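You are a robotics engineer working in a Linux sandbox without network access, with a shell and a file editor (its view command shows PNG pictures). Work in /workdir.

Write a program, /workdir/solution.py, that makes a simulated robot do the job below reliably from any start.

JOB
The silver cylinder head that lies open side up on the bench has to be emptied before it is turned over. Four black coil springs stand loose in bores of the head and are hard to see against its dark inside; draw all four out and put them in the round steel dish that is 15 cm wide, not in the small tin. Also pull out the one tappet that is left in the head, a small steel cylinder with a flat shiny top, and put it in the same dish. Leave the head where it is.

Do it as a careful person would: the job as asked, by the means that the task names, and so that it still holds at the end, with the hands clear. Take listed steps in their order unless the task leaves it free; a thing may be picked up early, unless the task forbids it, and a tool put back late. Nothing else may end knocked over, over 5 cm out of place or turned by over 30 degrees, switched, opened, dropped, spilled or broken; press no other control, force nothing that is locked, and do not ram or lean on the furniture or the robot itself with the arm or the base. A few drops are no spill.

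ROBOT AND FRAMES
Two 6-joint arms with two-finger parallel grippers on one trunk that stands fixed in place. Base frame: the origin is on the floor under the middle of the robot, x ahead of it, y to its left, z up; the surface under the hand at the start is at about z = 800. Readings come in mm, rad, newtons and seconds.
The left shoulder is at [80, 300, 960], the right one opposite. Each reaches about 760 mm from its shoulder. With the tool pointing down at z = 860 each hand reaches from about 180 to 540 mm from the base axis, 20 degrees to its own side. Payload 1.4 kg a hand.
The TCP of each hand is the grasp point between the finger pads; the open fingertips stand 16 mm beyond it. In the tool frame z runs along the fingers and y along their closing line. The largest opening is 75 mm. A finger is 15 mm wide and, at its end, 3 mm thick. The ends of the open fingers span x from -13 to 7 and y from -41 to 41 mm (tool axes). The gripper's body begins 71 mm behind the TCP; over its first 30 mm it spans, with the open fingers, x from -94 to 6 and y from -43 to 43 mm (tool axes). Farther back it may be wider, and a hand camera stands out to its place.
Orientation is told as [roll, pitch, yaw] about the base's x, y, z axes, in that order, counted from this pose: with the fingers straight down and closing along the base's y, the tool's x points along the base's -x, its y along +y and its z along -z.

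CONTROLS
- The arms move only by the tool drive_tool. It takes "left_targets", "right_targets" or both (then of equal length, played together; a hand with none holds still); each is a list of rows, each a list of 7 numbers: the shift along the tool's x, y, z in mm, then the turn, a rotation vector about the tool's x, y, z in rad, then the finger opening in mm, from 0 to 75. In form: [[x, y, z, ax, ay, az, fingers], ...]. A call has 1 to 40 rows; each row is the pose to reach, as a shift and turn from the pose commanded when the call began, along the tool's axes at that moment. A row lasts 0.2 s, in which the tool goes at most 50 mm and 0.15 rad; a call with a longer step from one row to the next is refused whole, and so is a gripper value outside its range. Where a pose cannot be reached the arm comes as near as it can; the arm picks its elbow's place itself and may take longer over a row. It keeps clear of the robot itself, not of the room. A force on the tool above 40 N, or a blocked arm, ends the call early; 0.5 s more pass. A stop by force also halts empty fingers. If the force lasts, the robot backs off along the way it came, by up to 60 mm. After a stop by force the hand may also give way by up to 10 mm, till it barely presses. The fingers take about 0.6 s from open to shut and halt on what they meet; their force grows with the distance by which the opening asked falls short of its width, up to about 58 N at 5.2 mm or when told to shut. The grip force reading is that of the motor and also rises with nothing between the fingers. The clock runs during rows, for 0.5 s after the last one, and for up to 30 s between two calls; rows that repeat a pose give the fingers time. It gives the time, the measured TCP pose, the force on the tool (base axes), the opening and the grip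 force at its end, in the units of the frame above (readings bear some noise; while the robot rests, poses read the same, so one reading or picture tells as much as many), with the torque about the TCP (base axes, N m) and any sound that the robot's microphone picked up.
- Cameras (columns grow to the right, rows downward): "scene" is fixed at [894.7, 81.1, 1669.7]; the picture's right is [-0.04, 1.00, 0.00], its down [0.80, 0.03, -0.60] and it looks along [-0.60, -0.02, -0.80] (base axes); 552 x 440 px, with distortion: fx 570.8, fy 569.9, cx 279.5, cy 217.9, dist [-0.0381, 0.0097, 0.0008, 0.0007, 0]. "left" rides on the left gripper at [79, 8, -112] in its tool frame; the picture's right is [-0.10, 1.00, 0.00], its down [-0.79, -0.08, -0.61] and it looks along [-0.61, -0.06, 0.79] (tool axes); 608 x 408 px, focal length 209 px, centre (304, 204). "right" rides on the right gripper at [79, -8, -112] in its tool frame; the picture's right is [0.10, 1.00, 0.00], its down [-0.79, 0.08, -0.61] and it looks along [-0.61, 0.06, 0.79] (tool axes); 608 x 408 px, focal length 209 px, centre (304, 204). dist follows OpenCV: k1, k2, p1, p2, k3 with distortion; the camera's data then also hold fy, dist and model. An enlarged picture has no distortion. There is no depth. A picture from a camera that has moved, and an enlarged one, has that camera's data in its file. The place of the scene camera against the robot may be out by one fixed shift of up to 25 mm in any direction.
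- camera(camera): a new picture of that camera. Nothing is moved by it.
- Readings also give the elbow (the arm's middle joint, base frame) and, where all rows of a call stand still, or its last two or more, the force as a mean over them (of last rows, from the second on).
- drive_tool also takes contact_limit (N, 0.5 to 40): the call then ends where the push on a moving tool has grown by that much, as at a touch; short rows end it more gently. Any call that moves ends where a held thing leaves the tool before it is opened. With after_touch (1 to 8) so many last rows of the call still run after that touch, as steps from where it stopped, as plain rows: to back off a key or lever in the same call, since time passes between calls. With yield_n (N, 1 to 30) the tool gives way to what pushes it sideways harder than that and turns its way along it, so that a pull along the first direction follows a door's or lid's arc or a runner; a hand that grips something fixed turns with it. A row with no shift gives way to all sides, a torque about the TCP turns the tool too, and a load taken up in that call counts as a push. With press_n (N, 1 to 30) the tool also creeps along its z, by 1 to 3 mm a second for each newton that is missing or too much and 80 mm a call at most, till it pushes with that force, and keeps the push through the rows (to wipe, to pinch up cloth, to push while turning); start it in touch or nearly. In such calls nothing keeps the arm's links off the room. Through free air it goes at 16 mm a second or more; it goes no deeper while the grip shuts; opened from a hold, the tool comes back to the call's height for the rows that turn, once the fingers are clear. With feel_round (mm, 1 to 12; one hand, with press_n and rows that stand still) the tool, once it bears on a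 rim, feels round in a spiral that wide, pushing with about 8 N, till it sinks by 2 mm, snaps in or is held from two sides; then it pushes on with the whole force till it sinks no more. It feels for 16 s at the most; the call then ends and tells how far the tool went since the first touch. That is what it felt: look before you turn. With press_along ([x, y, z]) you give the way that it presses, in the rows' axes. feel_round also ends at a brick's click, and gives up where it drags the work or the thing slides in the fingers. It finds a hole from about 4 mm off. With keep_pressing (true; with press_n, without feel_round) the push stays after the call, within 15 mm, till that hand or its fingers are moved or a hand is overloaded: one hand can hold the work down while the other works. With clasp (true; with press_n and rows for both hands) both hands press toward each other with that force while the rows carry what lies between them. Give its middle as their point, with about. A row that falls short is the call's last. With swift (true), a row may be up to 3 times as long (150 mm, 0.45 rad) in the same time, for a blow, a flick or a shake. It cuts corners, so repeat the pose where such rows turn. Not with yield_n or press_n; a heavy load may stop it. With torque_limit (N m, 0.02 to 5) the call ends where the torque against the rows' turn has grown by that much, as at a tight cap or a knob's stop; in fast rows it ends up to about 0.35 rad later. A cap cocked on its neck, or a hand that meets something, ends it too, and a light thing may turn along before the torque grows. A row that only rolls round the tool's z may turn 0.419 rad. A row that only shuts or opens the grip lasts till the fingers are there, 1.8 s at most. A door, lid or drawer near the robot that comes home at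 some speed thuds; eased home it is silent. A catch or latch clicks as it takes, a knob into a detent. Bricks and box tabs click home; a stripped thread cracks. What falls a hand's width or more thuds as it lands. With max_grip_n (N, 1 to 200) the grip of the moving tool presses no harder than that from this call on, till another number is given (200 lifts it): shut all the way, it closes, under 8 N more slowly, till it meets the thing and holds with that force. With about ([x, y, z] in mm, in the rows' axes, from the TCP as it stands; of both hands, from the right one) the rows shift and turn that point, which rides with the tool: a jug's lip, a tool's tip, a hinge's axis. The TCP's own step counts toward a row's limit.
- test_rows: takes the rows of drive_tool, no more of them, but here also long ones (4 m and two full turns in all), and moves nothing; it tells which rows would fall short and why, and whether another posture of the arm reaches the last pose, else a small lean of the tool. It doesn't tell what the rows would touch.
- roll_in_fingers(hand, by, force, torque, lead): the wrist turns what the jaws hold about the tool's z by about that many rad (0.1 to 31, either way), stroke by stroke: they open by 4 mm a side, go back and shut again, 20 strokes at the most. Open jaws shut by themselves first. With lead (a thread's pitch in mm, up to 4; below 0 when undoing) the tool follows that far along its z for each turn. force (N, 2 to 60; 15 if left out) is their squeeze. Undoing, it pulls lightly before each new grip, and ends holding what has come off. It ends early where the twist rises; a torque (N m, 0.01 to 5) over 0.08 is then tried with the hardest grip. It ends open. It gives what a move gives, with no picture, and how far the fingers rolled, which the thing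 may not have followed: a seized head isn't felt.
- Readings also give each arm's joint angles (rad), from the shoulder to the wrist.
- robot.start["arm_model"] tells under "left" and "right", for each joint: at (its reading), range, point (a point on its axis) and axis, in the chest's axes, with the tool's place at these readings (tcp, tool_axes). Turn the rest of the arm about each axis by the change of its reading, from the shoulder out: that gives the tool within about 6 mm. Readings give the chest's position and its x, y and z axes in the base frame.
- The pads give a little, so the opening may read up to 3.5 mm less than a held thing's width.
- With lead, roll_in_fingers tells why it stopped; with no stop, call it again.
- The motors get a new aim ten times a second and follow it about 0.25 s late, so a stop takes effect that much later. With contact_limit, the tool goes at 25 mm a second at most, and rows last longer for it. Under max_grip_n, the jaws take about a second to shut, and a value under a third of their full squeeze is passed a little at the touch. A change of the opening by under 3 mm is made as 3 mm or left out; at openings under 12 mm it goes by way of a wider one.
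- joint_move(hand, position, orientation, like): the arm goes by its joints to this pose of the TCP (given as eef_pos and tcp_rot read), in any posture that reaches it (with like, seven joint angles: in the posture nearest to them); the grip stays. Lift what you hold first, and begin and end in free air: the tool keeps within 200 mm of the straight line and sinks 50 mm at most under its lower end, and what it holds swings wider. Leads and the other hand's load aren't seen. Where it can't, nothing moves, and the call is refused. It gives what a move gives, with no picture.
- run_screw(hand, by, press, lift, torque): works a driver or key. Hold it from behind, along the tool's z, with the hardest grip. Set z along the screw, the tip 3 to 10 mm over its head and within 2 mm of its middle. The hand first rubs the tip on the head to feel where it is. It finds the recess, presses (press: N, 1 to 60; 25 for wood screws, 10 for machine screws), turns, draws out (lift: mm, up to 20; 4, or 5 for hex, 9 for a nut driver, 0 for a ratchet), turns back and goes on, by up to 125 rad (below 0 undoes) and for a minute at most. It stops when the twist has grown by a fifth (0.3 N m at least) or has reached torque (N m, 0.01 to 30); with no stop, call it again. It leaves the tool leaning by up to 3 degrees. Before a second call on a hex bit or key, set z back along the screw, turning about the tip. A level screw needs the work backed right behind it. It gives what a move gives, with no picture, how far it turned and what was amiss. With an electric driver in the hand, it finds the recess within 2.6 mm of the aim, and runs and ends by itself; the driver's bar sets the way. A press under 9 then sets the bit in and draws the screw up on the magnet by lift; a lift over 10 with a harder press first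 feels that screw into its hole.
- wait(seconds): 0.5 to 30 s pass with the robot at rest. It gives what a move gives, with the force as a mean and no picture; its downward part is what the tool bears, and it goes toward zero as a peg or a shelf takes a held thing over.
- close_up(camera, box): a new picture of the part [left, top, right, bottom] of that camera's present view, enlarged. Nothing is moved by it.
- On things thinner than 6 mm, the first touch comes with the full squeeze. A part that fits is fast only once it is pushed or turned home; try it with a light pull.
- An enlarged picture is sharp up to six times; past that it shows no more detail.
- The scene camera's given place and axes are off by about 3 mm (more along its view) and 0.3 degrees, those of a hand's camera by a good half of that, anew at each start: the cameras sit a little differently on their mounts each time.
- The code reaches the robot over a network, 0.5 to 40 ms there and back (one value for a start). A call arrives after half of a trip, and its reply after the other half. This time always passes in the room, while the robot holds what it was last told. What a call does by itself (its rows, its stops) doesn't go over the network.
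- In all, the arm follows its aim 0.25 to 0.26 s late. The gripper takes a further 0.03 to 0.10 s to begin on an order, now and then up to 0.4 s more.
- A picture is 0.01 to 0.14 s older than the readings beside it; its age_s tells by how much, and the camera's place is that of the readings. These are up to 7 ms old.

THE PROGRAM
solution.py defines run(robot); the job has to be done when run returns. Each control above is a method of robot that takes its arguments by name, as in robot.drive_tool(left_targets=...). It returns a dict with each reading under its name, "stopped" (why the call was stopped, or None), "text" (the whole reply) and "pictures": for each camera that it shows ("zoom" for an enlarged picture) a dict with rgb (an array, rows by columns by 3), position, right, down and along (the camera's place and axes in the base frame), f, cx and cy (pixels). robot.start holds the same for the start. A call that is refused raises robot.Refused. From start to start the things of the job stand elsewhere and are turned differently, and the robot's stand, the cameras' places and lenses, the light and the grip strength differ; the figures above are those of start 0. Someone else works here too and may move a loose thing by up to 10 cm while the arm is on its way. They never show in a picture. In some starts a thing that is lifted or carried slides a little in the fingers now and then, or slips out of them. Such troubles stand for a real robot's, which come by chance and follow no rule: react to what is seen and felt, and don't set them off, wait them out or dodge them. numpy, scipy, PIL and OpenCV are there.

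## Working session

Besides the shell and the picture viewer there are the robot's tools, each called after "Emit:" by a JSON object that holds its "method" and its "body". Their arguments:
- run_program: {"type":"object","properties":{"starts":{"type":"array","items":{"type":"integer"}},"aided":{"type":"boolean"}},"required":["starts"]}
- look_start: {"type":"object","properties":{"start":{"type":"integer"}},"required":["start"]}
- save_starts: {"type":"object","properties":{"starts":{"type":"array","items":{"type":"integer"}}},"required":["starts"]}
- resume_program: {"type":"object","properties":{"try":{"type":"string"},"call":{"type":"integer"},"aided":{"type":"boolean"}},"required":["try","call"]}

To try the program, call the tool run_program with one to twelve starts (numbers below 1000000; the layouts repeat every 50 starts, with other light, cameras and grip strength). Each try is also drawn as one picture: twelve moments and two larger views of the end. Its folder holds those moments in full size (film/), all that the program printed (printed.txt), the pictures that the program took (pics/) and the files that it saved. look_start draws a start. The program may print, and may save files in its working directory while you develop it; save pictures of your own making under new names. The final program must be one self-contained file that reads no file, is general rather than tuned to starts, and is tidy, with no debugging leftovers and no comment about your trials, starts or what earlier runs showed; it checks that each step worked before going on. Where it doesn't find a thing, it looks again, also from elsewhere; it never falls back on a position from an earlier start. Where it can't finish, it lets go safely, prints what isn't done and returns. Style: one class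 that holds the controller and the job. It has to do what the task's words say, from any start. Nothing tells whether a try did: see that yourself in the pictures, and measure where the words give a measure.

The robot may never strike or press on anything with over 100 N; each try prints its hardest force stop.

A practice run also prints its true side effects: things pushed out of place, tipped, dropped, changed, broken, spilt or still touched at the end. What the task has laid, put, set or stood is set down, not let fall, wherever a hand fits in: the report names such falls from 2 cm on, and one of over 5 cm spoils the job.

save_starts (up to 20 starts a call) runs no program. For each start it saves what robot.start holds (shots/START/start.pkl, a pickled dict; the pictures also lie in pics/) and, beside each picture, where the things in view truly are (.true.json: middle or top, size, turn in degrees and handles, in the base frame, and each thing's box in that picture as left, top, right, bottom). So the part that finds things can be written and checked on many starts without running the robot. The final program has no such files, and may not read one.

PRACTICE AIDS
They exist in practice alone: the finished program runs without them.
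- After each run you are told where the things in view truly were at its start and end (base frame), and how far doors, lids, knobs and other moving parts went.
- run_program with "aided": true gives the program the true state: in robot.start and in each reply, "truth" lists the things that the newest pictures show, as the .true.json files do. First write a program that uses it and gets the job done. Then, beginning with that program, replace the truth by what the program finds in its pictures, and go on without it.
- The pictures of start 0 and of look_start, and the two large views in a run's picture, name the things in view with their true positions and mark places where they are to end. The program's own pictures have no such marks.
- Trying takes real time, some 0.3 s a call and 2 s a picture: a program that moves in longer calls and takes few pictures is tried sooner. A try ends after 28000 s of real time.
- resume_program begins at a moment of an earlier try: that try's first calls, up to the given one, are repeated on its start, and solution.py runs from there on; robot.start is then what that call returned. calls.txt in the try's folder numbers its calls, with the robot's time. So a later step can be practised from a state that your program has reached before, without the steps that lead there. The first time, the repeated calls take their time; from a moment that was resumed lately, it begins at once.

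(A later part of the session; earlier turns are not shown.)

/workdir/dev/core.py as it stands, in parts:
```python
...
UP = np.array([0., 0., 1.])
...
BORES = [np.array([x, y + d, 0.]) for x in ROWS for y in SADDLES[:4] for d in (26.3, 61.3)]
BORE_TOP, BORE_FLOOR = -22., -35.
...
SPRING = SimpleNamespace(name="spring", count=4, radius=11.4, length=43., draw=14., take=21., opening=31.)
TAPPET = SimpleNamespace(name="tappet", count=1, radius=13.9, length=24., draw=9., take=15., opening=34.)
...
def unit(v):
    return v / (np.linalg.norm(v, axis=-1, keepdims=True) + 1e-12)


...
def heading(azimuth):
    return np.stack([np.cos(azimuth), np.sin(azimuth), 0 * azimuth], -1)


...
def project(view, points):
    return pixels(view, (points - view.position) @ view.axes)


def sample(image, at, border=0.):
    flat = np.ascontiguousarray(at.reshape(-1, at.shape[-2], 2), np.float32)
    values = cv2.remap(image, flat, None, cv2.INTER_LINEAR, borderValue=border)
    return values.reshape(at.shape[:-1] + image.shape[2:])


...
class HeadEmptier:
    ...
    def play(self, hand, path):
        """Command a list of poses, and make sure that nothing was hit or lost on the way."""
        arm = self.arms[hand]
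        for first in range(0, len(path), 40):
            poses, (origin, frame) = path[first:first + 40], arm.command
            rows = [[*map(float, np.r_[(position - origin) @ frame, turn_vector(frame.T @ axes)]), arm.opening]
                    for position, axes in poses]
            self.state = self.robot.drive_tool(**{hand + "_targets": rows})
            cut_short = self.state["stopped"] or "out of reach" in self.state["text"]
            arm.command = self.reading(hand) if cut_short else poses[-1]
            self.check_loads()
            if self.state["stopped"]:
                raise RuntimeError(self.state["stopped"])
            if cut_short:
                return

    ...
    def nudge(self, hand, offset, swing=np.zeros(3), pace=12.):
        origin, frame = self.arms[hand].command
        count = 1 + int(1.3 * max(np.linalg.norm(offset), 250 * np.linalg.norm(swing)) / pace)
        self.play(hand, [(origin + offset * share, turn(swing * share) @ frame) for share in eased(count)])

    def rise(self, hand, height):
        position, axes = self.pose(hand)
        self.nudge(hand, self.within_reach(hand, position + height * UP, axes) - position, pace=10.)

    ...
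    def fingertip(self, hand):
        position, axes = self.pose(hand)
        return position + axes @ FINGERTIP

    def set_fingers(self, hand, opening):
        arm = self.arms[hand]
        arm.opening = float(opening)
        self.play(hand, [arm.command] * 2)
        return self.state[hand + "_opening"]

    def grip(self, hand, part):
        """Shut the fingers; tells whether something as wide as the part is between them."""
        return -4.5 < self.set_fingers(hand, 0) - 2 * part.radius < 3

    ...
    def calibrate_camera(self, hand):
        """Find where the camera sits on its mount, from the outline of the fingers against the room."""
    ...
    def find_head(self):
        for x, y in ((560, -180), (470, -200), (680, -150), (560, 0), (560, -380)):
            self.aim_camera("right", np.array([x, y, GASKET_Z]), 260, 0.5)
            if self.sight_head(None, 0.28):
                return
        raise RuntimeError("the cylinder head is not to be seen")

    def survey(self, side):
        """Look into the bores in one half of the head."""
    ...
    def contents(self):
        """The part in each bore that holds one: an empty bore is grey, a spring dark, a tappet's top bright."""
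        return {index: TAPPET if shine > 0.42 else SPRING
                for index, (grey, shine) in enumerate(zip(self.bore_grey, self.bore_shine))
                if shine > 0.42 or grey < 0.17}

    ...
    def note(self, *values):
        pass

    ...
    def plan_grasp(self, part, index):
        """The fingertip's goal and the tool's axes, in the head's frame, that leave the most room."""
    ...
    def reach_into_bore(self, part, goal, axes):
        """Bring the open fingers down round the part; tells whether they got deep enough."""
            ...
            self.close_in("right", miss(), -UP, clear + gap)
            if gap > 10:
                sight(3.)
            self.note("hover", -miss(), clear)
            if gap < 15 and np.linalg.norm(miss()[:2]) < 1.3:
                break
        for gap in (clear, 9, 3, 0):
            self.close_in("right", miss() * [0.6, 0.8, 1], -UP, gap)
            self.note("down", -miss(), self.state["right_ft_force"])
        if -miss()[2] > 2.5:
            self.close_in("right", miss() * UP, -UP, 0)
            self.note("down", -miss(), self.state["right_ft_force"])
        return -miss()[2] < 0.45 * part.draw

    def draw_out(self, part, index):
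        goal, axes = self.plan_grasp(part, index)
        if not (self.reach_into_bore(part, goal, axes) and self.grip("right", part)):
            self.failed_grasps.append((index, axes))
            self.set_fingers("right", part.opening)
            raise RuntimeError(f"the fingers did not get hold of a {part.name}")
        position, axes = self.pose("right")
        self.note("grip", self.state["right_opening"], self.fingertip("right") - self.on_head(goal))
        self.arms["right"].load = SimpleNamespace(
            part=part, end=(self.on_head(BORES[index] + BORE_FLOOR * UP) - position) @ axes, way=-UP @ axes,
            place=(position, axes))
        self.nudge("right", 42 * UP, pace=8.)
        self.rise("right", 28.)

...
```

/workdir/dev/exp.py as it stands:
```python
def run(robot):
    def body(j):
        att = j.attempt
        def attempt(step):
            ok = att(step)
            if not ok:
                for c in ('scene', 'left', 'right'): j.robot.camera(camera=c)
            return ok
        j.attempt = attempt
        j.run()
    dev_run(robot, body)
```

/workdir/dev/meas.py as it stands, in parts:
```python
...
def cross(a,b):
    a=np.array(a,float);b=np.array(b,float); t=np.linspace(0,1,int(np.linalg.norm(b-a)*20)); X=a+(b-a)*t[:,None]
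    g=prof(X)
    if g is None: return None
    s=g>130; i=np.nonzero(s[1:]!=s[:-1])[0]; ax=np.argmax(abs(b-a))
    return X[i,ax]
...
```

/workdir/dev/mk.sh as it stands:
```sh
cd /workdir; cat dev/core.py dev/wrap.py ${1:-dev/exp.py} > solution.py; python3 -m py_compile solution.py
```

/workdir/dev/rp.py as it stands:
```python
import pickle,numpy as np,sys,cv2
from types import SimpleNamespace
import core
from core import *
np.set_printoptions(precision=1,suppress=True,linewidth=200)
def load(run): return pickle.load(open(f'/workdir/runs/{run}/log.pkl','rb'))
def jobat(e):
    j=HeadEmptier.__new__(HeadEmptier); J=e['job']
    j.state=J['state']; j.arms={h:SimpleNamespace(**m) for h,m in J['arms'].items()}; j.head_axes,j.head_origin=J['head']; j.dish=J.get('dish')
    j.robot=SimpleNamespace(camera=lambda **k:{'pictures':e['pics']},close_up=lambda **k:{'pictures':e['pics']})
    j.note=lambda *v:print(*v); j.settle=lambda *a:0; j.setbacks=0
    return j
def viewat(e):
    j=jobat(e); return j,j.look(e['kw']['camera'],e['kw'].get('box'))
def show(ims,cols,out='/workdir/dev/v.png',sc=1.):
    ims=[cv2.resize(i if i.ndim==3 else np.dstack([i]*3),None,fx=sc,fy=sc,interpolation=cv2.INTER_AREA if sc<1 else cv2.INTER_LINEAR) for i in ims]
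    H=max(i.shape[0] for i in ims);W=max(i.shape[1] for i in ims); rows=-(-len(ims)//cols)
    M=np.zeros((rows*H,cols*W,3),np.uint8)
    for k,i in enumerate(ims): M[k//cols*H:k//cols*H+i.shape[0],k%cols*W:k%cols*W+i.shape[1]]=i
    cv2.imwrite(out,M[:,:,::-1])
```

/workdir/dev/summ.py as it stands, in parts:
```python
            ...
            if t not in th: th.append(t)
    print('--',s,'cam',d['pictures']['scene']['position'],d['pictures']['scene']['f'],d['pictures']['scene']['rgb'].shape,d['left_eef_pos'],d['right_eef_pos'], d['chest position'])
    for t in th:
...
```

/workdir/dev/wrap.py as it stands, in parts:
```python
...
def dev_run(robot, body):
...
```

```bash
cd /workdir; for r in 103 107; do grep -E "DROP|TROUBLE|grip|STOP" runs/018_start$r/notes.txt | cut -c1-130; done; grep -A45 "DROP 26" runs/018_start104/notes.txt | grep -v anchor| cut -c1-170; cd dev; cat > vs.py <<'E'
from rp import *
L=load(sys.argv[1])
es=[e for e in L if e['pics'] and e['call']=='close_up' and e['kw']['camera']=='right'][1:]
ims=[]
for k in sys.argv[2:]:
    e=es[int(k)]; im=e['pics']['zoom']['rgb'].copy(); im=(255*(im/255.)**0.7).astype(np.uint8); cv2.putText(im,str(e['n']),(5,25),0,0.9,(255,0,0),2); ims.append(im)
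show(ims,2,sc=1.)
E
python3 vs.py 018_start104 2 3 4 6
```

```text
34 t=62.0 grip 23.00 [ 0.19 -0.02  0.79]
35 t=63.3 DROP 20 28.74
37 t=66.6 TROUBLE a spring slipped out of the right hand
64 t=98.8 grip 23.00 [-0.61 -0.13 -0.59]
125 t=191.2 grip 21.60 [-0.08 -0.41 -0.65]
126 t=192.8 DROP 26 20.28
128 t=195.2 TROUBLE a spring slipped out of the right hand
157 t=231.6 grip 21.60 [0.72 0.09 0.27]
158 STOP stopped in row 6 (right hand): the held thing left the tool; the commanded pose is now the measured one
158 t=233.7 TROUBLE a spring slipped out of the right hand
185 t=264.9 grip 21.60 [0.35 0.43 1.24]
186 t=266.6 DROP 33 30.71
188 t=269.0 TROUBLE a spring slipped out of the right hand
216 t=301.9 grip 21.30 [1.15 0.42 1.19]
277 t=392.2 grip 23.00 [-0.8 -0.1 -4. ]
278 t=394.1 DROP 42 46.61
280 t=396.7 TROUBLE a spring slipped out of the right hand
309 t=430.8 grip 23.00 [-0.57 -0.39 -1.05]
374 t=524.5 grip 23.00 [ 0.33  0.23 -1.08]
375 t=525.9 DROP 20 15.09
377 t=527.9 TROUBLE a spring slipped out of the right hand
412 t=569.1 grip 23.00 [-0.19  0.75 -1.03]
473 t=659.6 grip 26.60 [0.39 0.35 0.06]
35 t=63.5 grip 22.80 [ 0.14  0.35 -0.75]
36 t=64.8 DROP 20 19.90
38 t=67.4 TROUBLE a spring slipped out of the right hand
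68 t=102.0 grip 22.80 [-0.07  0.62 -0.03]
129 t=194.7 grip 21.60 [-0.54  0.18 -1.19]
130 t=196.2 DROP 26 17.04
132 t=198.5 TROUBLE a spring slipped out of the right hand
162 t=234.6 grip 22.60 [-0.72 -1.19 -0.87]
225 t=325.9 grip 23.00 [-0.43 -0.07 -1.65]
226 t=327.6 DROP 33 32.80
228 t=330.1 TROUBLE a spring slipped out of the right hand
258 t=365.8 grip 22.80 [1.34 0.86 1.64]
323 t=460.2 grip 23.00 [0.74 0.89 0.28]
324 t=462.1 DROP 42 37.88
326 t=464.4 TROUBLE a spring slipped out of the right hand
360 t=506.0 grip 23.00 [0.17 0.52 0.24]
419 t=597.5 grip 26.50 [-0.38  1.08 -0.1 ]
420 t=598.9 DROP 20 10.56
422 t=600.9 TROUBLE a tappet slipped out of the right hand
452 t=639.2 grip 26.50 [-0.53 -0.16 -0.28]
142 t=206.9 DROP 26 20.08
144 t=209.2 TROUBLE a spring slipped out of the right hand
158 t=229.5 bores [100. 100. 100. 100.   8.   7.  27.  24. 100. 100. 100. 100.  32.  31.  30.  31.] [ 0.  0.  0.  0. 11.  4. 18. 67.  0.  0.  0.  0. 13. 14. 14. 13.]
158 t=229.5 grasp 5 1.45 0.55
165 t=237.8 hover [ 2.6 -0.3 42.2] 19.00
168 t=240.6 hover [-0.1 -1.3 22.3] 19.00
169 t=241.9 hover [-0.4 -0.8 22.2] 19.00
170 t=242.6 down [ 1.7  0.6 22.9] [ 1.  -0.5  1. ]
171 t=243.8 down [1.  0.7 7.7] [6.6 1.5 2.4]
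172 t=244.5 down [0.69 0.02 0.93] [6.6 3.6 2.7]
173 t=245.3 down [ 1.09 -0.68 -0.37] [4.3 1.  0.9]
175 t=247.6 TROUBLE the fingers did not get hold of a spring
187 t=263.2 bores [100. 100. 100. 100.   6.   4.  26.  26. 100. 100. 100. 100.  30.  29.  28.  30.] [ 0.  0.  0.  0. 13.  6. 18. 64.  0.  0.  0.  0. 12. 13. 13. 12.]
187 t=263.2 grasp 5 1.31 0.45
194 t=272.3 hover [ 2.8  0.4 41.2] 19.00
197 t=274.8 hover [ 0.2 -0.8 15.6] 19.00
198 t=276.1 down [ 0.1 -0.6 15.6] [6.2 1.8 1.2]
199 t=277.0 down [ 0.4 -0.2 11.5] [6.9 2.2 1.5]
200 t=277.9 down [2.1 0.4 5.8] [7.3 1.8 2.4]
201 t=278.9 down [ 3.1 -0.   1.4] [8.5 3.2 2.7]
203 t=281.4 TROUBLE the fingers did not get hold of a spring
215 t=298.8 bores [100. 100. 100. 100.   9.   5.  28.  27. 100. 100. 100. 100.  31.  31.  29.  32.] [ 0.  0.  0.  0. 13.  7. 18. 65.  0.  0.  0.  0. 12. 13. 15. 13.]
215 t=298.8 grasp 5 1.24 0.60
222 t=308.1 hover [ 1.9  0.9 41.9] 19.00
225 t=310.8 hover [ 0.   0.1 24.5] 19.00
226 t=312.2 down [ 0.9 -0.8 17.8] [3.  0.5 2.9]
227 t=313.2 down [ 0.9 -0.2  9.2] [4.4 1.2 2.9]
228 t=314.1 down [ 0.1 -0.7  2.2] [3.7 0.6 2.1]
229 t=314.9 down [ 1.43 -0.35  1.65] [1.7 0.2 1.9]
231 t=317.2 TROUBLE the fingers did not get hold of a spring
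243 t=333.4 bores [100. 100. 100. 100.   7.   5.  24.  25. 100. 100. 100. 100.  30.  29.  28.  30.] [ 0.  0.  0.  0. 12.  4. 17. 65.  0.  0.  0.  0. 13. 13. 13. 12.]
243 t=333.4 grasp 5 1.21 0.45
```

View /workdir/dev/v.png

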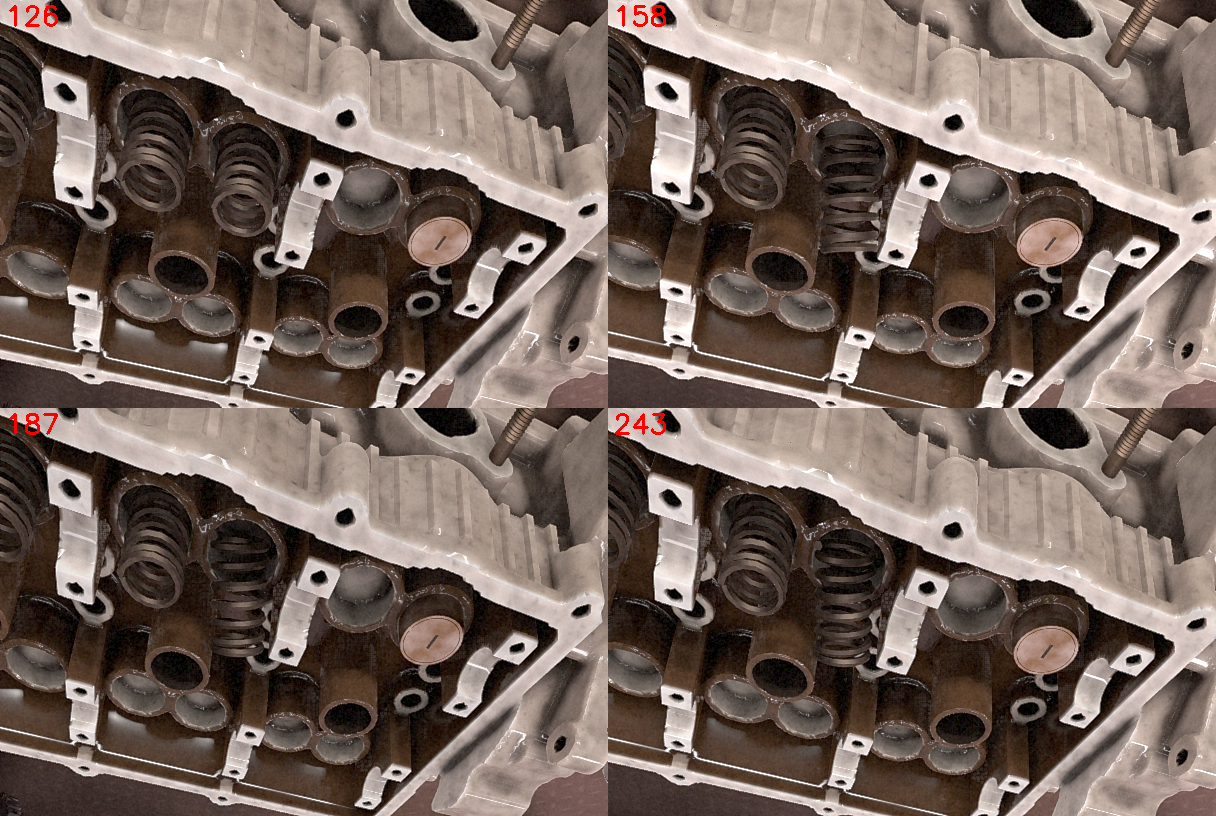

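```bash
cd /workdir/dev; cat > sl.py <<'E'
from rp import *
import glob
for run,n in (('018_start103',158),('014_start56',75)):
    L=load(run)
    for e in L:
        if n-1<=e['n']<=n+1 and e['call']=='drive_tool':
            r=e['reply']; print(run,e['n'],r['t'],r['right_eef_pos'],r['right_tcp_rot'],r['right_opening'],r['right_finger_force'],r['right_ft_force'],[l for l in r['text'].split('\n') if 'heard' in l])
print()
rows=[]
for f in sorted(glob.glob('/workdir/runs/01[4-8]_*/log.pkl')):
    run=f.split('/')[-2]; L=load(run); out=[]
    for a,b in zip(L,L[1:]):
        if a['call']==b['call']=='drive_tool' and 'right_targets' in a['kw'] and 'right_targets' in b['kw'] and len(a['kw']['right_targets'])==2 and a['kw']['right_targets'][0][6]==0 and a['reply']['right_opening']>15:
            d=np.subtract(b['reply']['right_eef_pos'],a['reply']['right_eef_pos'])
            out.append(f"{a['reply']['right_opening']:.1f}/{a['reply']['right_finger_force']:.0f}({d[0]:.0f},{d[1]:.0f},{d[2]:.0f}){'P' if 'pop' in b['reply']['text'] else ''}{'!!' if b['reply']['stopped'] else ''}")
    print(run[2:],' '.join(out))
E
python3 sl.py
```

```text
018_start103 157 231.6 [531.5, -112.3, 942.3] [-0.007, -0.552, 0.866] 21.6 58.3 [5.2, 1.6, 2.3] []
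018_start103 158 233.7 [531.7, -111.6, 980.6] [-0.014, -0.563, 0.871] 0.0 44.5 [1.2, 0.5, 0.1] []
014_start56 74 131.0 [578.0, -62.2, 936.1] [0.03, -0.71, -0.161] 22.0 55.7 [1.7, 1.8, 0.7] []
014_start56 75 133.6 [578.2, -61.8, 980.3] [0.04, -0.719, -0.166] 0.0 42.9 [0.3, 0.6, -0.1] []

4_start52 22.9/58(-1,-0,46) 22.4/58(-1,0,40) 22.9/58(-1,-1,43) 22.9/58(-2,-1,37) 26.6/58(-2,-1,29)P
4_start56 22.8/56(-0,-2,42) 22.0/56(0,0,44)!!
4_start66 22.9/60(-1,-1,48) 21.7/60(-2,-1,34) 22.9/60(-1,-2,36) 22.9/60(-2,-1,34) 26.7/60(-2,-2,27)P
4_start71 23.1/58(-1,-0,49) 21.8/58(-2,-1,50) 23.1/58(-0,-0,50) 23.1/58(-1,0,40) 26.5/58(-2,-1,52)
4_start73 23.1/60(-0,0,50) 21.4/60(-1,-1,36) 22.4/60(0,1,45) 22.4/60(-0,-1,47) 26.7/60(0,0,50)P
4_start78 23.0/56(-1,-1,50) 21.6/56(-1,-1,50) 22.7/56(-1,-0,48) 23.0/56(-1,-1,44) 26.6/56(-1,-0,43)P
5_start50 23.0/58(-3,-2,31) 21.6/58(-2,0,49) 23.0/58(-0,-1,49) 23.0/58(-1,-0,40) 26.6/58(-2,-1,39)
5_start51 22.9/57(-0,-0,50) 23.2/58(-0,-1,52) 21.5/57(-1,-0,50) 22.9/57(-0,0,49)
5_start53 23.0/58(-0,-1,50) 21.6/58(-0,-1,42) 22.7/57(-1,-1,46) 23.0/58(1,0,47) 26.6/58(-0,-1,32)P
5_start54 23.0/56(-0,-0,51) 21.6/56(-2,-0,45) 23.0/56(-1,0,40) 23.0/56(-2,-0,32) 26.6/56(-0,-1,36)P
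5_start55 23.1/57(-0,-0,45) 21.6/57(-1,-1,48) 23.1/57(0,-1,45) 22.8/57(0,0,48) 26.7/57(2,1,49)
5_start56 22.8/56(2,-0,48) 21.7/56(-0,-1,49) 23.2/56(-3,-1,40) 22.8/56(1,0,51) 26.2/56(-2,-1,34)P
5_start57 22.8/56(-0,-0,50) 21.6/56(-1,-0,36) 22.8/56(-1,-0,43) 23.2/56(-2,2,36) 26.4/56(-0,-1,31)P
5_start58 22.8/50(-1,-0,51) 22.8/51(-1,-0,48) 22.8/50(-1,-1,42)
5_start62 23.0/54(-2,-1,39) 21.8/54(-2,-1,32) 23.0/54(-0,-0,38) 23.0/55(-2,-1,32) 26.5/54(-2,-2,24)P
5_start63 22.8/60(-1,-1,50) 21.7/60(-2,-1,42) 22.8/60(-2,-1,45) 22.8/60(-2,-1,36) 26.6/60(-1,-1,39)P
5_start65 23.0/55(-2,-1,48) 21.3/55(-2,-1,27) 22.7/55(-3,-0,45) 21.6/55(-2,0,45) 26.6/55(-2,-0,46)
5_start68 23.2/52(-1,0,51) 21.6/53(1,1,51) 23.2/53(-0,-0,50) 23.2/53(1,0,52) 26.4/53(1,0,53)
6_start100 23.2/58(-1,-1,44) 21.6/58(-1,0,48) 23.2/58(-0,-0,49) 23.2/58(0,-0,46) 26.4/58(-1,-1,45)P
6_start51 22.9/57(-1,1,52) 21.5/57(-2,-1,46) 22.6/58(-0,-1,50) 22.9/57(-0,-0,51) 26.7/57(0,0,52)
6_start55 23.1/57(0,0,46) 21.6/57(-0,0,46) 22.8/57(-0,-1,44) 22.8/58(-0,-0,45) 26.7/57(-1,-1,40)P
6_start58 22.8/50(-1,-1,50) 22.8/50(-0,-1,52) 23.1/49(-0,-0,45) 21.6/50(-1,-3,2)
7_start101 22.9/57(0,0,52) 21.6/57(-0,-1,48) 22.9/56(-1,-1,50) 22.9/57(1,-0,51) 26.5/57(-0,-0,50)
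7_start102 22.8/58(-0,0,49) 21.4/58(-1,-2,35) 22.9/58(-1,1,40) 22.9/58(-3,0,35) 26.6/58(-3,-2,26)P
7_start106 23.1/56(-1,-0,50) 21.4/56(-1,0,45) 23.1/56(-2,-0,45) 22.8/56(-1,-0,50) 26.5/56(-1,-0,46)P
7_start58 23.1/50(-2,0,45) 22.8/50(-0,-1,49) 23.1/50(1,-0,46) 22.5/51(-2,1,32) 26.7/50(-2,-1,30)P
8_start103 23.0/58(1,0,29) 23.0/58(0,1,50) 21.6/58(-1,-0,20) 21.6/58(0,1,38)!! 21.6/58(-0,-1,31) 21.3/58(-1,-0,42) 23.0/58(0,0,47) 23.0/58(-0,1,45) 23.0/58(-1,-0,15) 23.0/58(-0,-1,44) 26.6/58(-2,-2,29)P
8_start104 22.8/56(-0,1,24) 23.1/56(0,-0,51) 21.4/56(-2,-1,20)
8_start107 22.8/56(-1,-0,20) 22.8/56(-2,-1,49) 21.6/56(-2,-2,17) 22.6/56(-1,0,49) 23.0/56(0,0,33) 22.8/56(-3,-1,39) 23.0/56(-2,-1,38) 23.0/56(-3,-2,34) 26.5/56(0,-1,11) 26.5/56(-2,-2,26)P
```

```bash
cd /workdir/dev; python3 - <<'E'
import pickle
L=pickle.load(open('/workdir/runs/018_start104/log.pkl','rb'))
for e in L:
    if e['n'] in (158,): print([t for t in e['reply']['truth'] if 'spring' in t['name']][:3])
E
cat > exp_drop2.py <<'E'
def run(robot):
    def body(j):
        rnd = np.random.default_rng(int(abs(robot.start['right_eef_pos'][0]) * 10))
        j.nudge('right', np.array([-20., 0., 90.]), pace=25.); j.calibrate_camera('right'); j.find_head()
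        def truth():
            v = j.robot.log[-1]['reply'].get('truth', [])
            h = [np.array(t['centre']) for t in robot.start['truth'] if 'cylinder head' in t['name']][0]
            j.note('TRUTH', str([(t['name'][-6:], list(np.round(np.array(t['centre']) - h, 1).tolist())) for t in v if 'valve spring' in t['name'] or t['name'] == 'number one tappet']))
        for index, part, shift in ((7, TAPPET, 0), (7, TAPPET, 0), (6, SPRING, 7), (5, SPRING, 7), (4, SPRING, 7), (3, SPRING, 7)):
            try:
                j.survey(1 if index > 3 else -1); truth()
                if j.contents().get(index) is not part: continue
                goal, axes = j.plan_grasp(part, index)
                if j.reach_into_bore(part, goal, axes) and j.grip('right', part):
                    z = j.fingertip('right')[2]
                    j.nudge('right', 18 * UP, pace=8.)
                    for _ in range(4):
                        if j.fingertip('right')[2] < z + 17: j.nudge('right', 4 * UP)
                    a = rnd.uniform(0, 2 * np.pi); p = j.fingertip('right')
                    for _ in range(5):
                        if np.linalg.norm((j.fingertip('right') - p)[:2]) < shift * 0.6: j.nudge('right', 3 * heading(a))
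                    j.note('DROP', index, j.fingertip('right')[2] - z, j.fingertip('right') - p)
                j.set_fingers('right', part.opening)
                j.nudge('right', 30 * UP, pace=8.); j.rise('right', 30)
            except RuntimeError as e:
                j.note('TROUBLE', e); j.nudge('right', 30 * UP, pace=8.); j.rise('right', 30)
        for k in range(2):
            j.setbacks = k
            j.survey(1); truth(); j.survey(-1); truth()
    dev_run(robot, body)
E
bash mk.sh dev/exp_drop2.py
```

```text
[{'name': 'valve spring', 'centre': [533.0, -196.0, 916.0], 'size': [22.0, 22.0, 43.0], 'yaw': -90.0, 'tilt': 0, 'foot_top_z': [894.0, 937.0]}, {'name': 'spring dish', 'top': [601.0, 281.0, 814.0], 'size': [94.0, 94.0], 'yaw': 20.0}, {'name': 'valve spring', 'centre': [533.0, -142.0, 916.0], 'size': [22.0, 22.0, 43.0], 'yaw': -90.0, 'tilt': 0, 'foot_top_z': [895.0, 938.0]}]
```

Emit:
{"method": "run_program", "body": {"starts": [108,109,110,111,112,105], "aided": true}}

```text
start 108: the program ran to its end; ended at 200 s after 176 calls; force stops 0; side effects: none; picture: runs/019_start108/film.png
truly, at the start (base frame, mm): valve spring middle [533.0, -246.0, 916.0], turned -90.0 degrees; spring dish top [473.0, 205.0, 814.0], turned -169.0 degrees; valve spring middle [533.0, -192.0, 916.0], turned -90.0 degrees; valve spring middle [533.0, -158.0, 916.0], turned -90.0 degrees; valve spring middle [533.0, -106.0, 916.0], turned -90.0 degrees; number one tappet middle [532.0, -71.0, 907.0], turned -90.0 degrees; spring dish middle [473.0, 205.0, 821.0], turned -169.0 degrees; twin-cam cylinder head middle [538.0, -220.0, 880.0], turned -90.0 degrees
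truly, at the end (base frame, mm): valve spring middle [532.0, -240.0, 919.0], turned -90.0 degrees; spring dish top [473.0, 205.0, 814.0], turned -169.0 degrees; valve spring middle [533.0, -193.0, 916.0], turned -121.0 degrees; valve spring middle [524.0, -160.0, 918.0], turned -86.0 degrees; valve spring middle [535.0, -107.0, 916.0], turned -90.0 degrees; number one tappet middle [535.0, -71.0, 917.0], turned -90.0 degrees; spring dish middle [473.0, 205.0, 821.0], turned -169.0 degrees; twin-cam cylinder head middle [538.0, -220.0, 880.0], turned -90.0 degrees; stripped engine middle [908.0, -478.0, 1102.0], turned -115.0 degrees; flywheel middle [918.0, -427.0, 965.0], turned to -0.0 degrees (shut 0.0, open 360.0)
truly, parts that move: flywheel turns from 0 (shut) to 360 (open) degrees: -0 at the start, -0 to -0 on the way, -0 at the end

start 109: the program ran to its end; ended at 228 s after 195 calls; force stops 0; side effects: none; picture: runs/019_start109/film.png
truly, at the start (base frame, mm): valve spring middle [533.0, -296.0, 916.0], turned -90.0 degrees; spring dish top [652.0, 179.0, 814.0], turned -64.0 degrees; valve spring middle [533.0, -242.0, 916.0], turned -90.0 degrees; valve spring middle [533.0, -208.0, 916.0], turned -90.0 degrees; valve spring middle [533.0, -156.0, 916.0], turned -90.0 degrees; number one tappet middle [532.0, -121.0, 907.0], turned -90.0 degrees; twin-cam cylinder head middle [538.0, -270.0, 880.0], turned -90.0 degrees; spring dish middle [652.0, 179.0, 821.0], turned -64.0 degrees; cotton rag middle [801.0, 457.0, 817.0], its own corners [[872.0, 560.0, 801.0], [893.0, 417.0, 801.0], [813.0, 492.0, 847.0], [665.0, 562.0, 801.0]], 23% lying open
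truly, at the end (base frame, mm): valve spring middle [533.0, -298.0, 916.0], turned -74.0 degrees; spring dish top [652.0, 179.0, 814.0], turned -64.0 degrees; valve spring middle [532.0, -244.0, 916.0], turned -100.0 degrees; valve spring middle [533.0, -207.0, 916.0], turned -95.0 degrees; valve spring middle [524.0, -159.0, 919.0], turned -85.0 degrees; number one tappet middle [535.0, -121.0, 916.0], turned -87.0 degrees; twin-cam cylinder head middle [538.0, -270.0, 880.0], turned -90.0 degrees; spring dish middle [652.0, 179.0, 821.0], turned -64.0 degrees; stripped engine middle [908.0, -528.0, 1102.0], turned -115.0 degrees; flywheel middle [918.0, -477.0, 965.0], turned to -0.0 degrees (shut 0.0, open 360.0); cotton rag middle [801.0, 457.0, 817.0], its own corners [[872.0, 560.0, 801.0], [893.0, 417.0, 801.0], [813.0, 492.0, 847.0], [665.0, 562.0, 801.0]], 23% lying open
truly, parts that move: flywheel turns from 0 (shut) to 360 (open) degrees: -0 at the start, -0 to -0 on the way, -0 at the end

start 110: the program ran to its end; ended at 174 s after 148 calls; force stops 0; side effects: none; picture: runs/019_start110/film.png
truly, at the start (base frame, mm): valve spring middle [583.0, -196.0, 916.0], turned -90.0 degrees; spring dish top [553.0, 284.0, 814.0], turned -125.0 degrees; valve spring middle [583.0, -142.0, 916.0], turned -90.0 degrees; valve spring middle [583.0, -108.0, 916.0], turned -90.0 degrees; valve spring middle [583.0, -56.0, 916.0], turned -90.0 degrees; number one tappet middle [582.0, -21.0, 907.0], turned -90.0 degrees; spring dish middle [553.0, 284.0, 821.0], turned -125.0 degrees; twin-cam cylinder head middle [588.0, -170.0, 880.0], turned -90.0 degrees
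truly, at the end (base frame, mm): valve spring middle [574.0, -200.0, 918.0], turned -89.0 degrees; spring dish top [553.0, 284.0, 814.0], turned -125.0 degrees; valve spring middle [590.0, -141.0, 918.0], turned -69.0 degrees; valve spring middle [590.0, -107.0, 918.0], turned -85.0 degrees; valve spring middle [573.0, -58.0, 919.0], turned -80.0 degrees; number one tappet middle [582.0, -21.0, 907.0], turned -90.0 degrees; spring dish middle [553.0, 284.0, 821.0], turned -125.0 degrees; twin-cam cylinder head middle [588.0, -170.0, 880.0], turned -90.0 degrees; stripped engine middle [958.0, -428.0, 1102.0], turned -115.0 degrees
truly, parts that move: flywheel turns from 0 (shut) to 360 (open) degrees: -0 at the start, -0 to -0 on the way, -0 at the end

start 111: the program ran to its end; ended at 210 s after 179 calls; force stops 0; side effects: none; picture: runs/019_start111/film.png
truly, at the start (base frame, mm): valve spring middle [483.0, -246.0, 916.0], turned -90.0 degrees; spring dish top [485.0, 157.0, 814.0], turned 13.0 degrees; valve spring middle [483.0, -192.0, 916.0], turned -90.0 degrees; valve spring middle [483.0, -158.0, 916.0], turned -90.0 degrees; valve spring middle [483.0, -106.0, 916.0], turned -90.0 degrees; number one tappet middle [482.0, -71.0, 907.0], turned -90.0 degrees; spring dish middle [485.0, 157.0, 821.0], turned 13.0 degrees; twin-cam cylinder head middle [488.0, -220.0, 880.0], turned -90.0 degrees; cotton rag middle [751.0, 507.0, 817.0], its own corners [[822.0, 610.0, 801.0], [843.0, 467.0, 801.0], [763.0, 542.0, 847.0], [615.0, 612.0, 801.0]], 23% lying open
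truly, at the end (base frame, mm): valve spring middle [484.0, -245.0, 916.0], turned -90.0 degrees; spring dish top [485.0, 157.0, 814.0], turned 13.0 degrees; valve spring middle [490.0, -191.0, 919.0], turned -83.0 degrees; valve spring middle [484.0, -159.0, 916.0], turned -89.0 degrees; valve spring middle [483.0, -104.0, 916.0], turned -90.0 degrees; number one tappet middle [484.0, -69.0, 917.0], turned -83.0 degrees; spring dish middle [485.0, 157.0, 821.0], turned 13.0 degrees; twin-cam cylinder head middle [488.0, -220.0, 880.0], turned -90.0 degrees; flywheel middle [868.0, -427.0, 965.0], turned to -0.0 degrees (shut 0.0, open 360.0); stripped engine middle [858.0, -478.0, 1102.0], turned -115.0 degrees; cotton rag middle [751.0, 507.0, 817.0], its own corners [[822.0, 610.0, 801.0], [843.0, 467.0, 801.0], [763.0, 542.0, 847.0], [615.0, 612.0, 801.0]], 23% lying open
truly, parts that move: flywheel turns from 0 (shut) to 360 (open) degrees: -0 at the start, -0 to -0 on the way, -0 at the end

start 112: the program ran to its end; ended at 231 s after 195 calls; force stops 0; side effects: none; picture: runs/019_start112/film.png
truly, at the start (base frame, mm): valve spring middle [483.0, -196.0, 916.0], turned -90.0 degrees; spring dish top [561.0, 285.0, 814.0], turned -121.0 degrees; valve spring middle [483.0, -142.0, 916.0], turned -90.0 degrees; valve spring middle [483.0, -108.0, 916.0], turned -90.0 degrees; valve spring middle [483.0, -56.0, 916.0], turned -90.0 degrees; number one tappet middle [482.0, -21.0, 907.0], turned -90.0 degrees; spring dish middle [561.0, 285.0, 821.0], turned -121.0 degrees; twin-cam cylinder head middle [488.0, -170.0, 880.0], turned -90.0 degrees; cotton rag middle [751.0, 557.0, 817.0], its own corners [[822.0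, 660.0, 801.0], [843.0, 517.0, 801.0], [763.0, 592.0, 847.0], [615.0, 662.0, 801.0]], 23% lying open
truly, at the end (base frame, mm): valve spring middle [482.0, -190.0, 920.0], turned -83.0 degrees; spring dish top [561.0, 285.0, 814.0], turned -121.0 degrees; valve spring middle [479.0, -135.0, 919.0], turned -95.0 degrees; valve spring middle [491.0, -107.0, 919.0], turned -80.0 degrees; valve spring middle [490.0, -53.0, 918.0], turned -82.0 degrees; number one tappet middle [482.0, -21.0, 920.0], turned -111.0 degrees; spring dish middle [561.0, 285.0, 821.0], turned -121.0 degrees; twin-cam cylinder head middle [488.0, -170.0, 880.0], turned -90.0 degrees; flywheel middle [868.0, -377.0, 965.0], turned to -0.0 degrees (shut 0.0, open 360.0); stripped engine middle [858.0, -428.0, 1102.0], turned -115.0 degrees; cotton rag middle [751.0, 557.0, 817.0], its own corners [[822.0, 660.0, 801.0], [843.0, 517.0, 801.0], [763.0, 592.0, 847.0], [615.0, 662.0, 801.0]], 23% lying open
truly, parts that move: flywheel turns from 0 (shut) to 360 (open) degrees: -0 at the start, -0 to -0 on the way, -0 at the end

start 105: the program ran to its end; ended at 178 s after 152 calls; force stops 0; side effects: none; picture: runs/019_start105/film.png
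truly, at the start (base frame, mm): valve spring middle [533.0, -146.0, 916.0], turned -90.0 degrees; spring dish top [523.0, 295.0, 814.0], turned -174.0 degrees; valve spring middle [533.0, -92.0, 916.0], turned -90.0 degrees; valve spring middle [533.0, -58.0, 916.0], turned -90.0 degrees; valve spring middle [533.0, -6.0, 916.0], turned -90.0 degrees; number one tappet middle [532.0, 29.0, 907.0], turned -90.0 degrees; spring dish middle [523.0, 295.0, 821.0], turned -174.0 degrees; twin-cam cylinder head middle [538.0, -120.0, 880.0], turned -90.0 degrees
truly, at the end (base frame, mm): valve spring middle [524.0, -151.0, 919.0], turned -75.0 degrees; spring dish top [523.0, 295.0, 814.0], turned -174.0 degrees; valve spring middle [524.0, -97.0, 918.0], turned -84.0 degrees; valve spring middle [524.0, -56.0, 918.0], turned -99.0 degrees; valve spring middle [530.0, -7.0, 916.0], turned -89.0 degrees; number one tappet middle [532.0, 29.0, 907.0], turned -90.0 degrees; spring dish middle [523.0, 295.0, 821.0], turned -174.0 degrees; twin-cam cylinder head middle [538.0, -120.0, 880.0], turned -90.0 degrees; stripped engine middle [908.0, -378.0, 1102.0], turned -115.0 degrees; flywheel middle [918.0, -327.0, 965.0], turned to -0.0 degrees (shut 0.0, open 360.0)
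truly, parts that move: flywheel turns from 0 (shut) to 360 (open) degrees: -0 at the start, -0 to -0 on the way, -0 at the end
```

```bash
cd /workdir/dev; for r in 108 109 110 111 112 105; do echo == $r; grep -E "DROP|TROUBLE" ../runs/019_start$r/notes.txt | cut -c1-100 | tr '\n' ';'; grep bores ../runs/019_start$r/notes.txt | tail -1 | cut -c1-200; done; cat > vs2.py <<'E'
from rp import *
ims=[]
for r in (108,109,110,111,112,105):
    L=load(f'019_start{r}')
    es=[e for e in L if e['pics'] and e['call']=='close_up' and e['kw']['camera']=='right'][1:]
    e=es[-4]; im=e['pics']['zoom']['rgb'].copy(); im=(255*(im/255.)**0.7).astype(np.uint8); cv2.putText(im,f"{r} {e['n']}",(5,25),0,0.9,(255,0,0),2); ims.append(im)
    print(r,[(t['name'][-6:],t.get('tilt'),t.get('foot_top_z')) for t in e['reply']['truth'] if 'centre' in t and ('valve' in t['name'] or 'tappet' in t['name'])])
show(ims,3,sc=.85)
E
python3 vs2.py
```

```text
== 108
31 t=50.4 DROP 7 19.00 [0. 0. 0.];65 t=86.8 DROP 6 19.09 [ 4.8 -0.4  1.8];93 t=114.5 DROP 5 21.68 [5.6 1.4 2.3];122 t=144.2 DROP 4 24.18 [ 5.1 -1.8  5.2];153 t=176.1 DROP 3 20.15 [ 0.6 -5.9  0.3];176 t=200.0 bores [26. 27. 23.  6.  8.  8.  6. 14. 33. 30. 34. 26. 32. 32. 27. 31.] [26. 25. 22.  8. 13.  8. 10. 30. 17. 17. 17. 19. 14. 14. 14. 13.]
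== 109
28 t=47.5 DROP 7 17.00 [0. 0. 0.];54 t=78.9 DROP 7 19.40 [0. 0. 0.];80 t=108.4 DROP 6 19.60 [ 4.8 -0.8  2.4];110 t=139.5 DROP 5 25.18 [ 4.3 -4.   6.1];141 t=171.9 DROP 4 19.68 [ 0.7 -5.1  0.7];172 t=203.9 DROP 3 24.68 [6.3 0.9 5.7];195 t=228.2 bores [27. 28. 24. 11. 10. 11. 11. 20. 34. 32. 35. 30. 31. 31. 28. 31.] [24. 23. 22. 16. 14. 13. 14. 30. 15. 16. 18. 19. 14. 18. 17. 15.]
== 110
12 t=29.7 TROUBLE a tappet is out of the fingers' reach;19 t=39.2 TROUBLE a tappet is out of the fingers' reach;44 t=65.6 DROP 6 22.44 [ 5.3  2.2 -0.4];72 t=94.4 DROP 5 21.63 [-2.2 -3.6 -6.8];99 t=121.7 DROP 4 17.59 [-6.7 -2.3 -5. ];125 t=148.6 DROP 3 26.44 [6.  1.3 3.2];148 t=173.8 bores [30. 25. 24.  8.  4.  6.  6. 14. 31. 33. 36. 29. 30. 26. 25. 30.] [25. 19. 18.  6.  6.  4.  8. 69. 13. 14. 14. 14. 14. 13. 14. 13.]
== 111
32 t=51.3 DROP 7 19.16 [0. 0. 0.];67 t=87.7 DROP 6 21.39 [2.5 4.2 3.1];96 t=118.6 DROP 5 24.88 [5.  1.3 7.6];126 t=152.2 DROP 4 15.07 [-5.8 -2.6 -2. ];156 t=184.5 DROP 3 25.99 [4.7 1.9 5.9];179 t=210.0 bores [26. 26. 23. 13.  6.  8. 10. 17. 33. 31. 32. 26. 33. 30. 26. 29.] [25. 19. 21.  7.  7.  5.  9. 27. 21. 24. 21. 19. 23. 22. 16. 10.]
== 112
30 t=49.0 DROP 7 19.48 [0. 0. 0.];82 t=109.0 DROP 6 14.88 [-4.9 -2.8 -5.6];111 t=139.5 DROP 5 14.74 [-5.7 -4.2 -4.2];140 t=171.9 DROP 4 18.64 [ 1.7 -5.1  0.6];171 t=205.0 DROP 3 22.58 [ 1.7 -5.4  1.6];195 t=231.3 bores [25. 25. 23.  5.  5.  6.  5. 25. 30. 30. 32. 27. 36. 29. 28. 31.] [27. 22. 21.  8.  9.  4.  7. 45. 26. 23. 25. 19. 18. 16. 14. 13.]
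== 105
12 t=28.8 TROUBLE a tappet is out of the fingers' reach;19 t=38.6 TROUBLE a tappet is out of the fingers' reach;46 t=67.6 DROP 6 21.31 [-3.3  5.  -0. ];73 t=95.0 DROP 5 23.54 [ 5.1 -4.2  5. ];102 t=126.2 DROP 4 20.37 [4.8 3.9 3.2];129 t=153.0 DROP 3 23.91 [4.8 0.  2.6];152 t=177.8 bores [26. 26. 23. 11.  5.  5.  9. 14. 31. 32. 35. 30. 30. 28. 27. 30.] [25. 24. 23. 15. 10. 14. 15. 69. 16. 19. 16. 14. 14. 14. 15. 13.]
108 [('spring', 31, [894.0, 943.0]), ('spring', 0, [895.0, 938.0]), ('spring', 42, [894.0, 943.0]), ('spring', 0, [895.0, 938.0]), ('tappet', 26, [900.0, 934.0])]
109 [('spring', 0, [894.0, 937.0]), ('spring', 0, [895.0, 938.0]), ('spring', 0, [895.0, 938.0]), ('spring', 44, [894.0, 944.0]), ('tappet', 34, [898.0, 935.0])]
110 [('spring', 52, [893.0, 944.0]), ('spring', 65, [899.0, 938.0]), ('spring', 42, [894.0, 943.0]), ('spring', 49, [895.0, 943.0]), ('tappet', 0, [895.0, 919.0])]
111 [('spring', 0, [894.0, 937.0]), ('spring', 69, [897.0, 941.0]), ('spring', 0, [895.0, 938.0]), ('spring', 0, [895.0, 938.0]), ('tappet', 24, [898.0, 936.0])]
112 [('spring', 34, [896.0, 945.0]), ('spring', 48, [894.0, 943.0]), ('spring', 53, [895.0, 942.0]), ('spring', 52, [894.0, 943.0]), ('tappet', 92, [900.0, 939.0])]
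105 [('spring', 64, [896.0, 942.0]), ('spring', 46, [893.0, 944.0]), ('spring', 52, [894.0, 943.0]), ('spring', 0, [895.0, 938.0]), ('tappet', 0, [895.0, 919.0])]
```

View /workdir/dev/v.png

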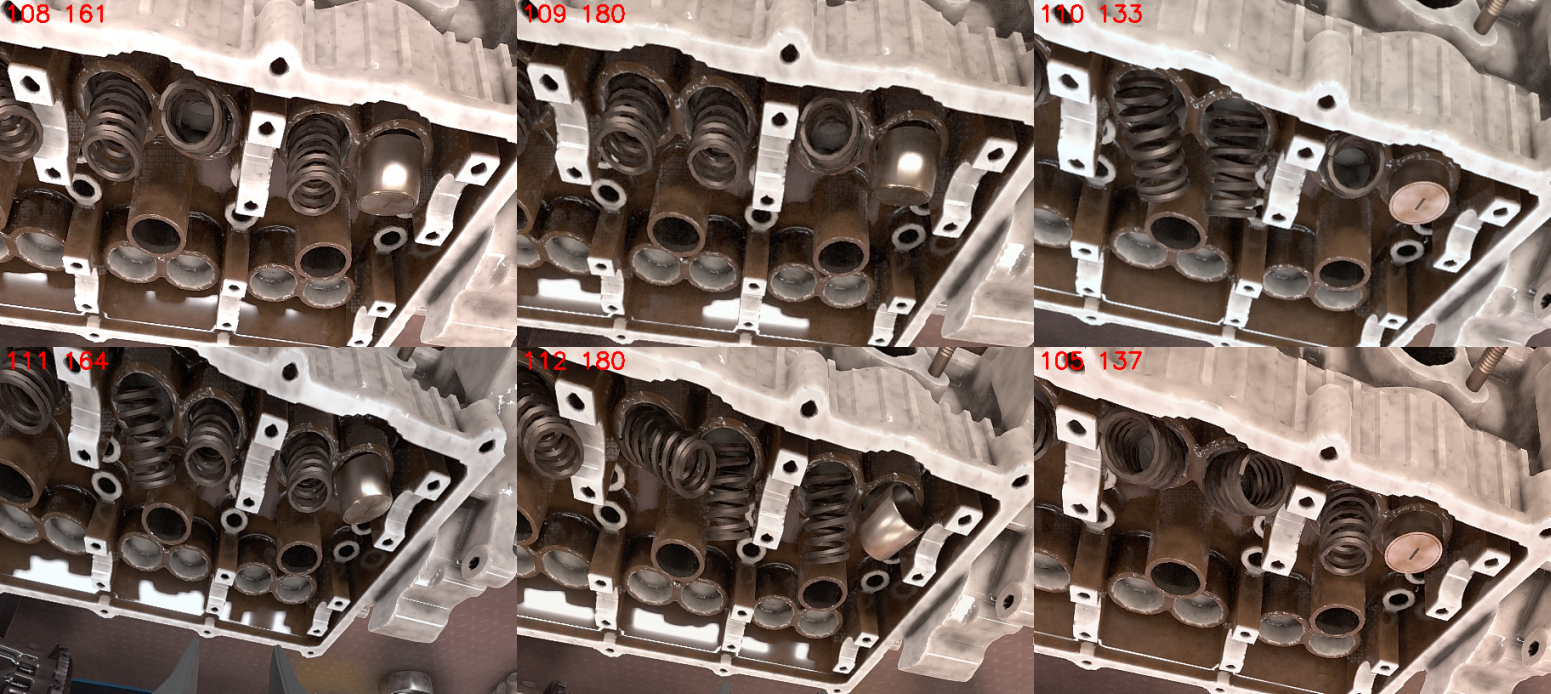

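```bash
cd /workdir/dev; cat > tl.py <<'E'
from rp import *
import glob,time
def stances():
    out=[(np.array([x,y,BORE_FLOOR+21.5]),UP) for x,y in ((0,0),(2,0),(-2,0),(0,2),(0,-2))]
    for a in np.arange(0.5,1.25,0.14):
        for p in np.arange(24)*np.pi/12:
            d=heading(p); out.append((np.array([0,0,BORE_FLOOR+24.])+8.5*d, np.cos(a)*UP+np.sin(a)*d))
    return out
S=stances()
def score(view,axes,origin,bore,pitch,hand):
    g=np.log(view.grey+15); g=g-cv2.GaussianBlur(g,(0,0),6)
    s,t=np.meshgrid(np.arange(-17,17.1,0.7),np.arange(-1.1,1.11,0.1))
    cam=(view.position-origin)@axes; out=[]
    for c,ax in S:
        c=c+bore; u=unit(np.cross(np.cross(ax,cam-c),ax)); v=np.cross(ax,u)
        P=c+s[...,None]*ax+10.5*(np.cos(t)[...,None]*u+np.sin(t)[...,None]*v)
        val=sample(g,project(view,origin+P@axes.T))
        out.append(abs((np.clip(val,-.3,.3)*np.exp(1j*(2*np.pi*s/pitch+hand*t))).mean()))
    return np.array(out)
data=[]
for r in (108,109,110,111,112,105):
    L=load(f'019_start{r}')
    es=[e for e in L if e['pics'] and e['call']=='close_up' and e['kw']['camera']=='right'][1:]
    for e,side in zip(es[-4:],(1,-1,1,-1)):
        j,v=viewat(e); T=e['reply']['truth']; h=np.array([t['centre'] for t in L[es[1]['n']-2]['reply']['truth']+T if 'cylinder head' in t['name']][0])
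        for k in ((4,5,6) if side>0 else (3,)):
            nom=h+[-5,{3:-26,4:28,5:62,6:114}[k],36]
            ts=[t for t in T if t['name']=='valve spring' and np.linalg.norm(np.array(t['centre'])-nom)<15]
            if ts: data.append((r,k,j,v,np.array(ts[0]['centre'])-nom,ts[0]['tilt']))
if __name__=='__main__':
  for hand in (1,-1):
    for pitch in (6,6.5,7,7.5,8,8.5,9):
        print(hand,pitch,np.round(1000*np.mean([score(v,j.head_axes,j.head_origin,BORES[k],pitch,hand).max() for r,k,j,v,o,t in data[::3]])))
E
python3 tl.py
```

```text
1 6 49.0
1 6.5 53.0
1 7 53.0
1 7.5 54.0
1 8 53.0
1 8.5 52.0
1 9 50.0
-1 6 53.0
-1 6.5 59.0
-1 7 57.0
-1 7.5 54.0
-1 8 52.0
-1 8.5 51.0
-1 9 50.0
```

```bash
cd /workdir/dev; cat > tl2.py <<'E'
from rp import *
ims=[]
for run in ('017_start58','017_start101','017_start106'):
    L=load(run)
    es=[e for e in L if e['pics'] and e['call']=='close_up' and e['kw']['camera']=='left' and e['kw']['box'][0]==179]
    for k in (2,3):
        im=es[k]['pics']['zoom']['rgb'][120:408,200:420]; ims.append((255*(im/255.)**0.6).astype(np.uint8))
show(ims,6,sc=1.15)
E
python3 tl2.py
```

```text
(no output)
```

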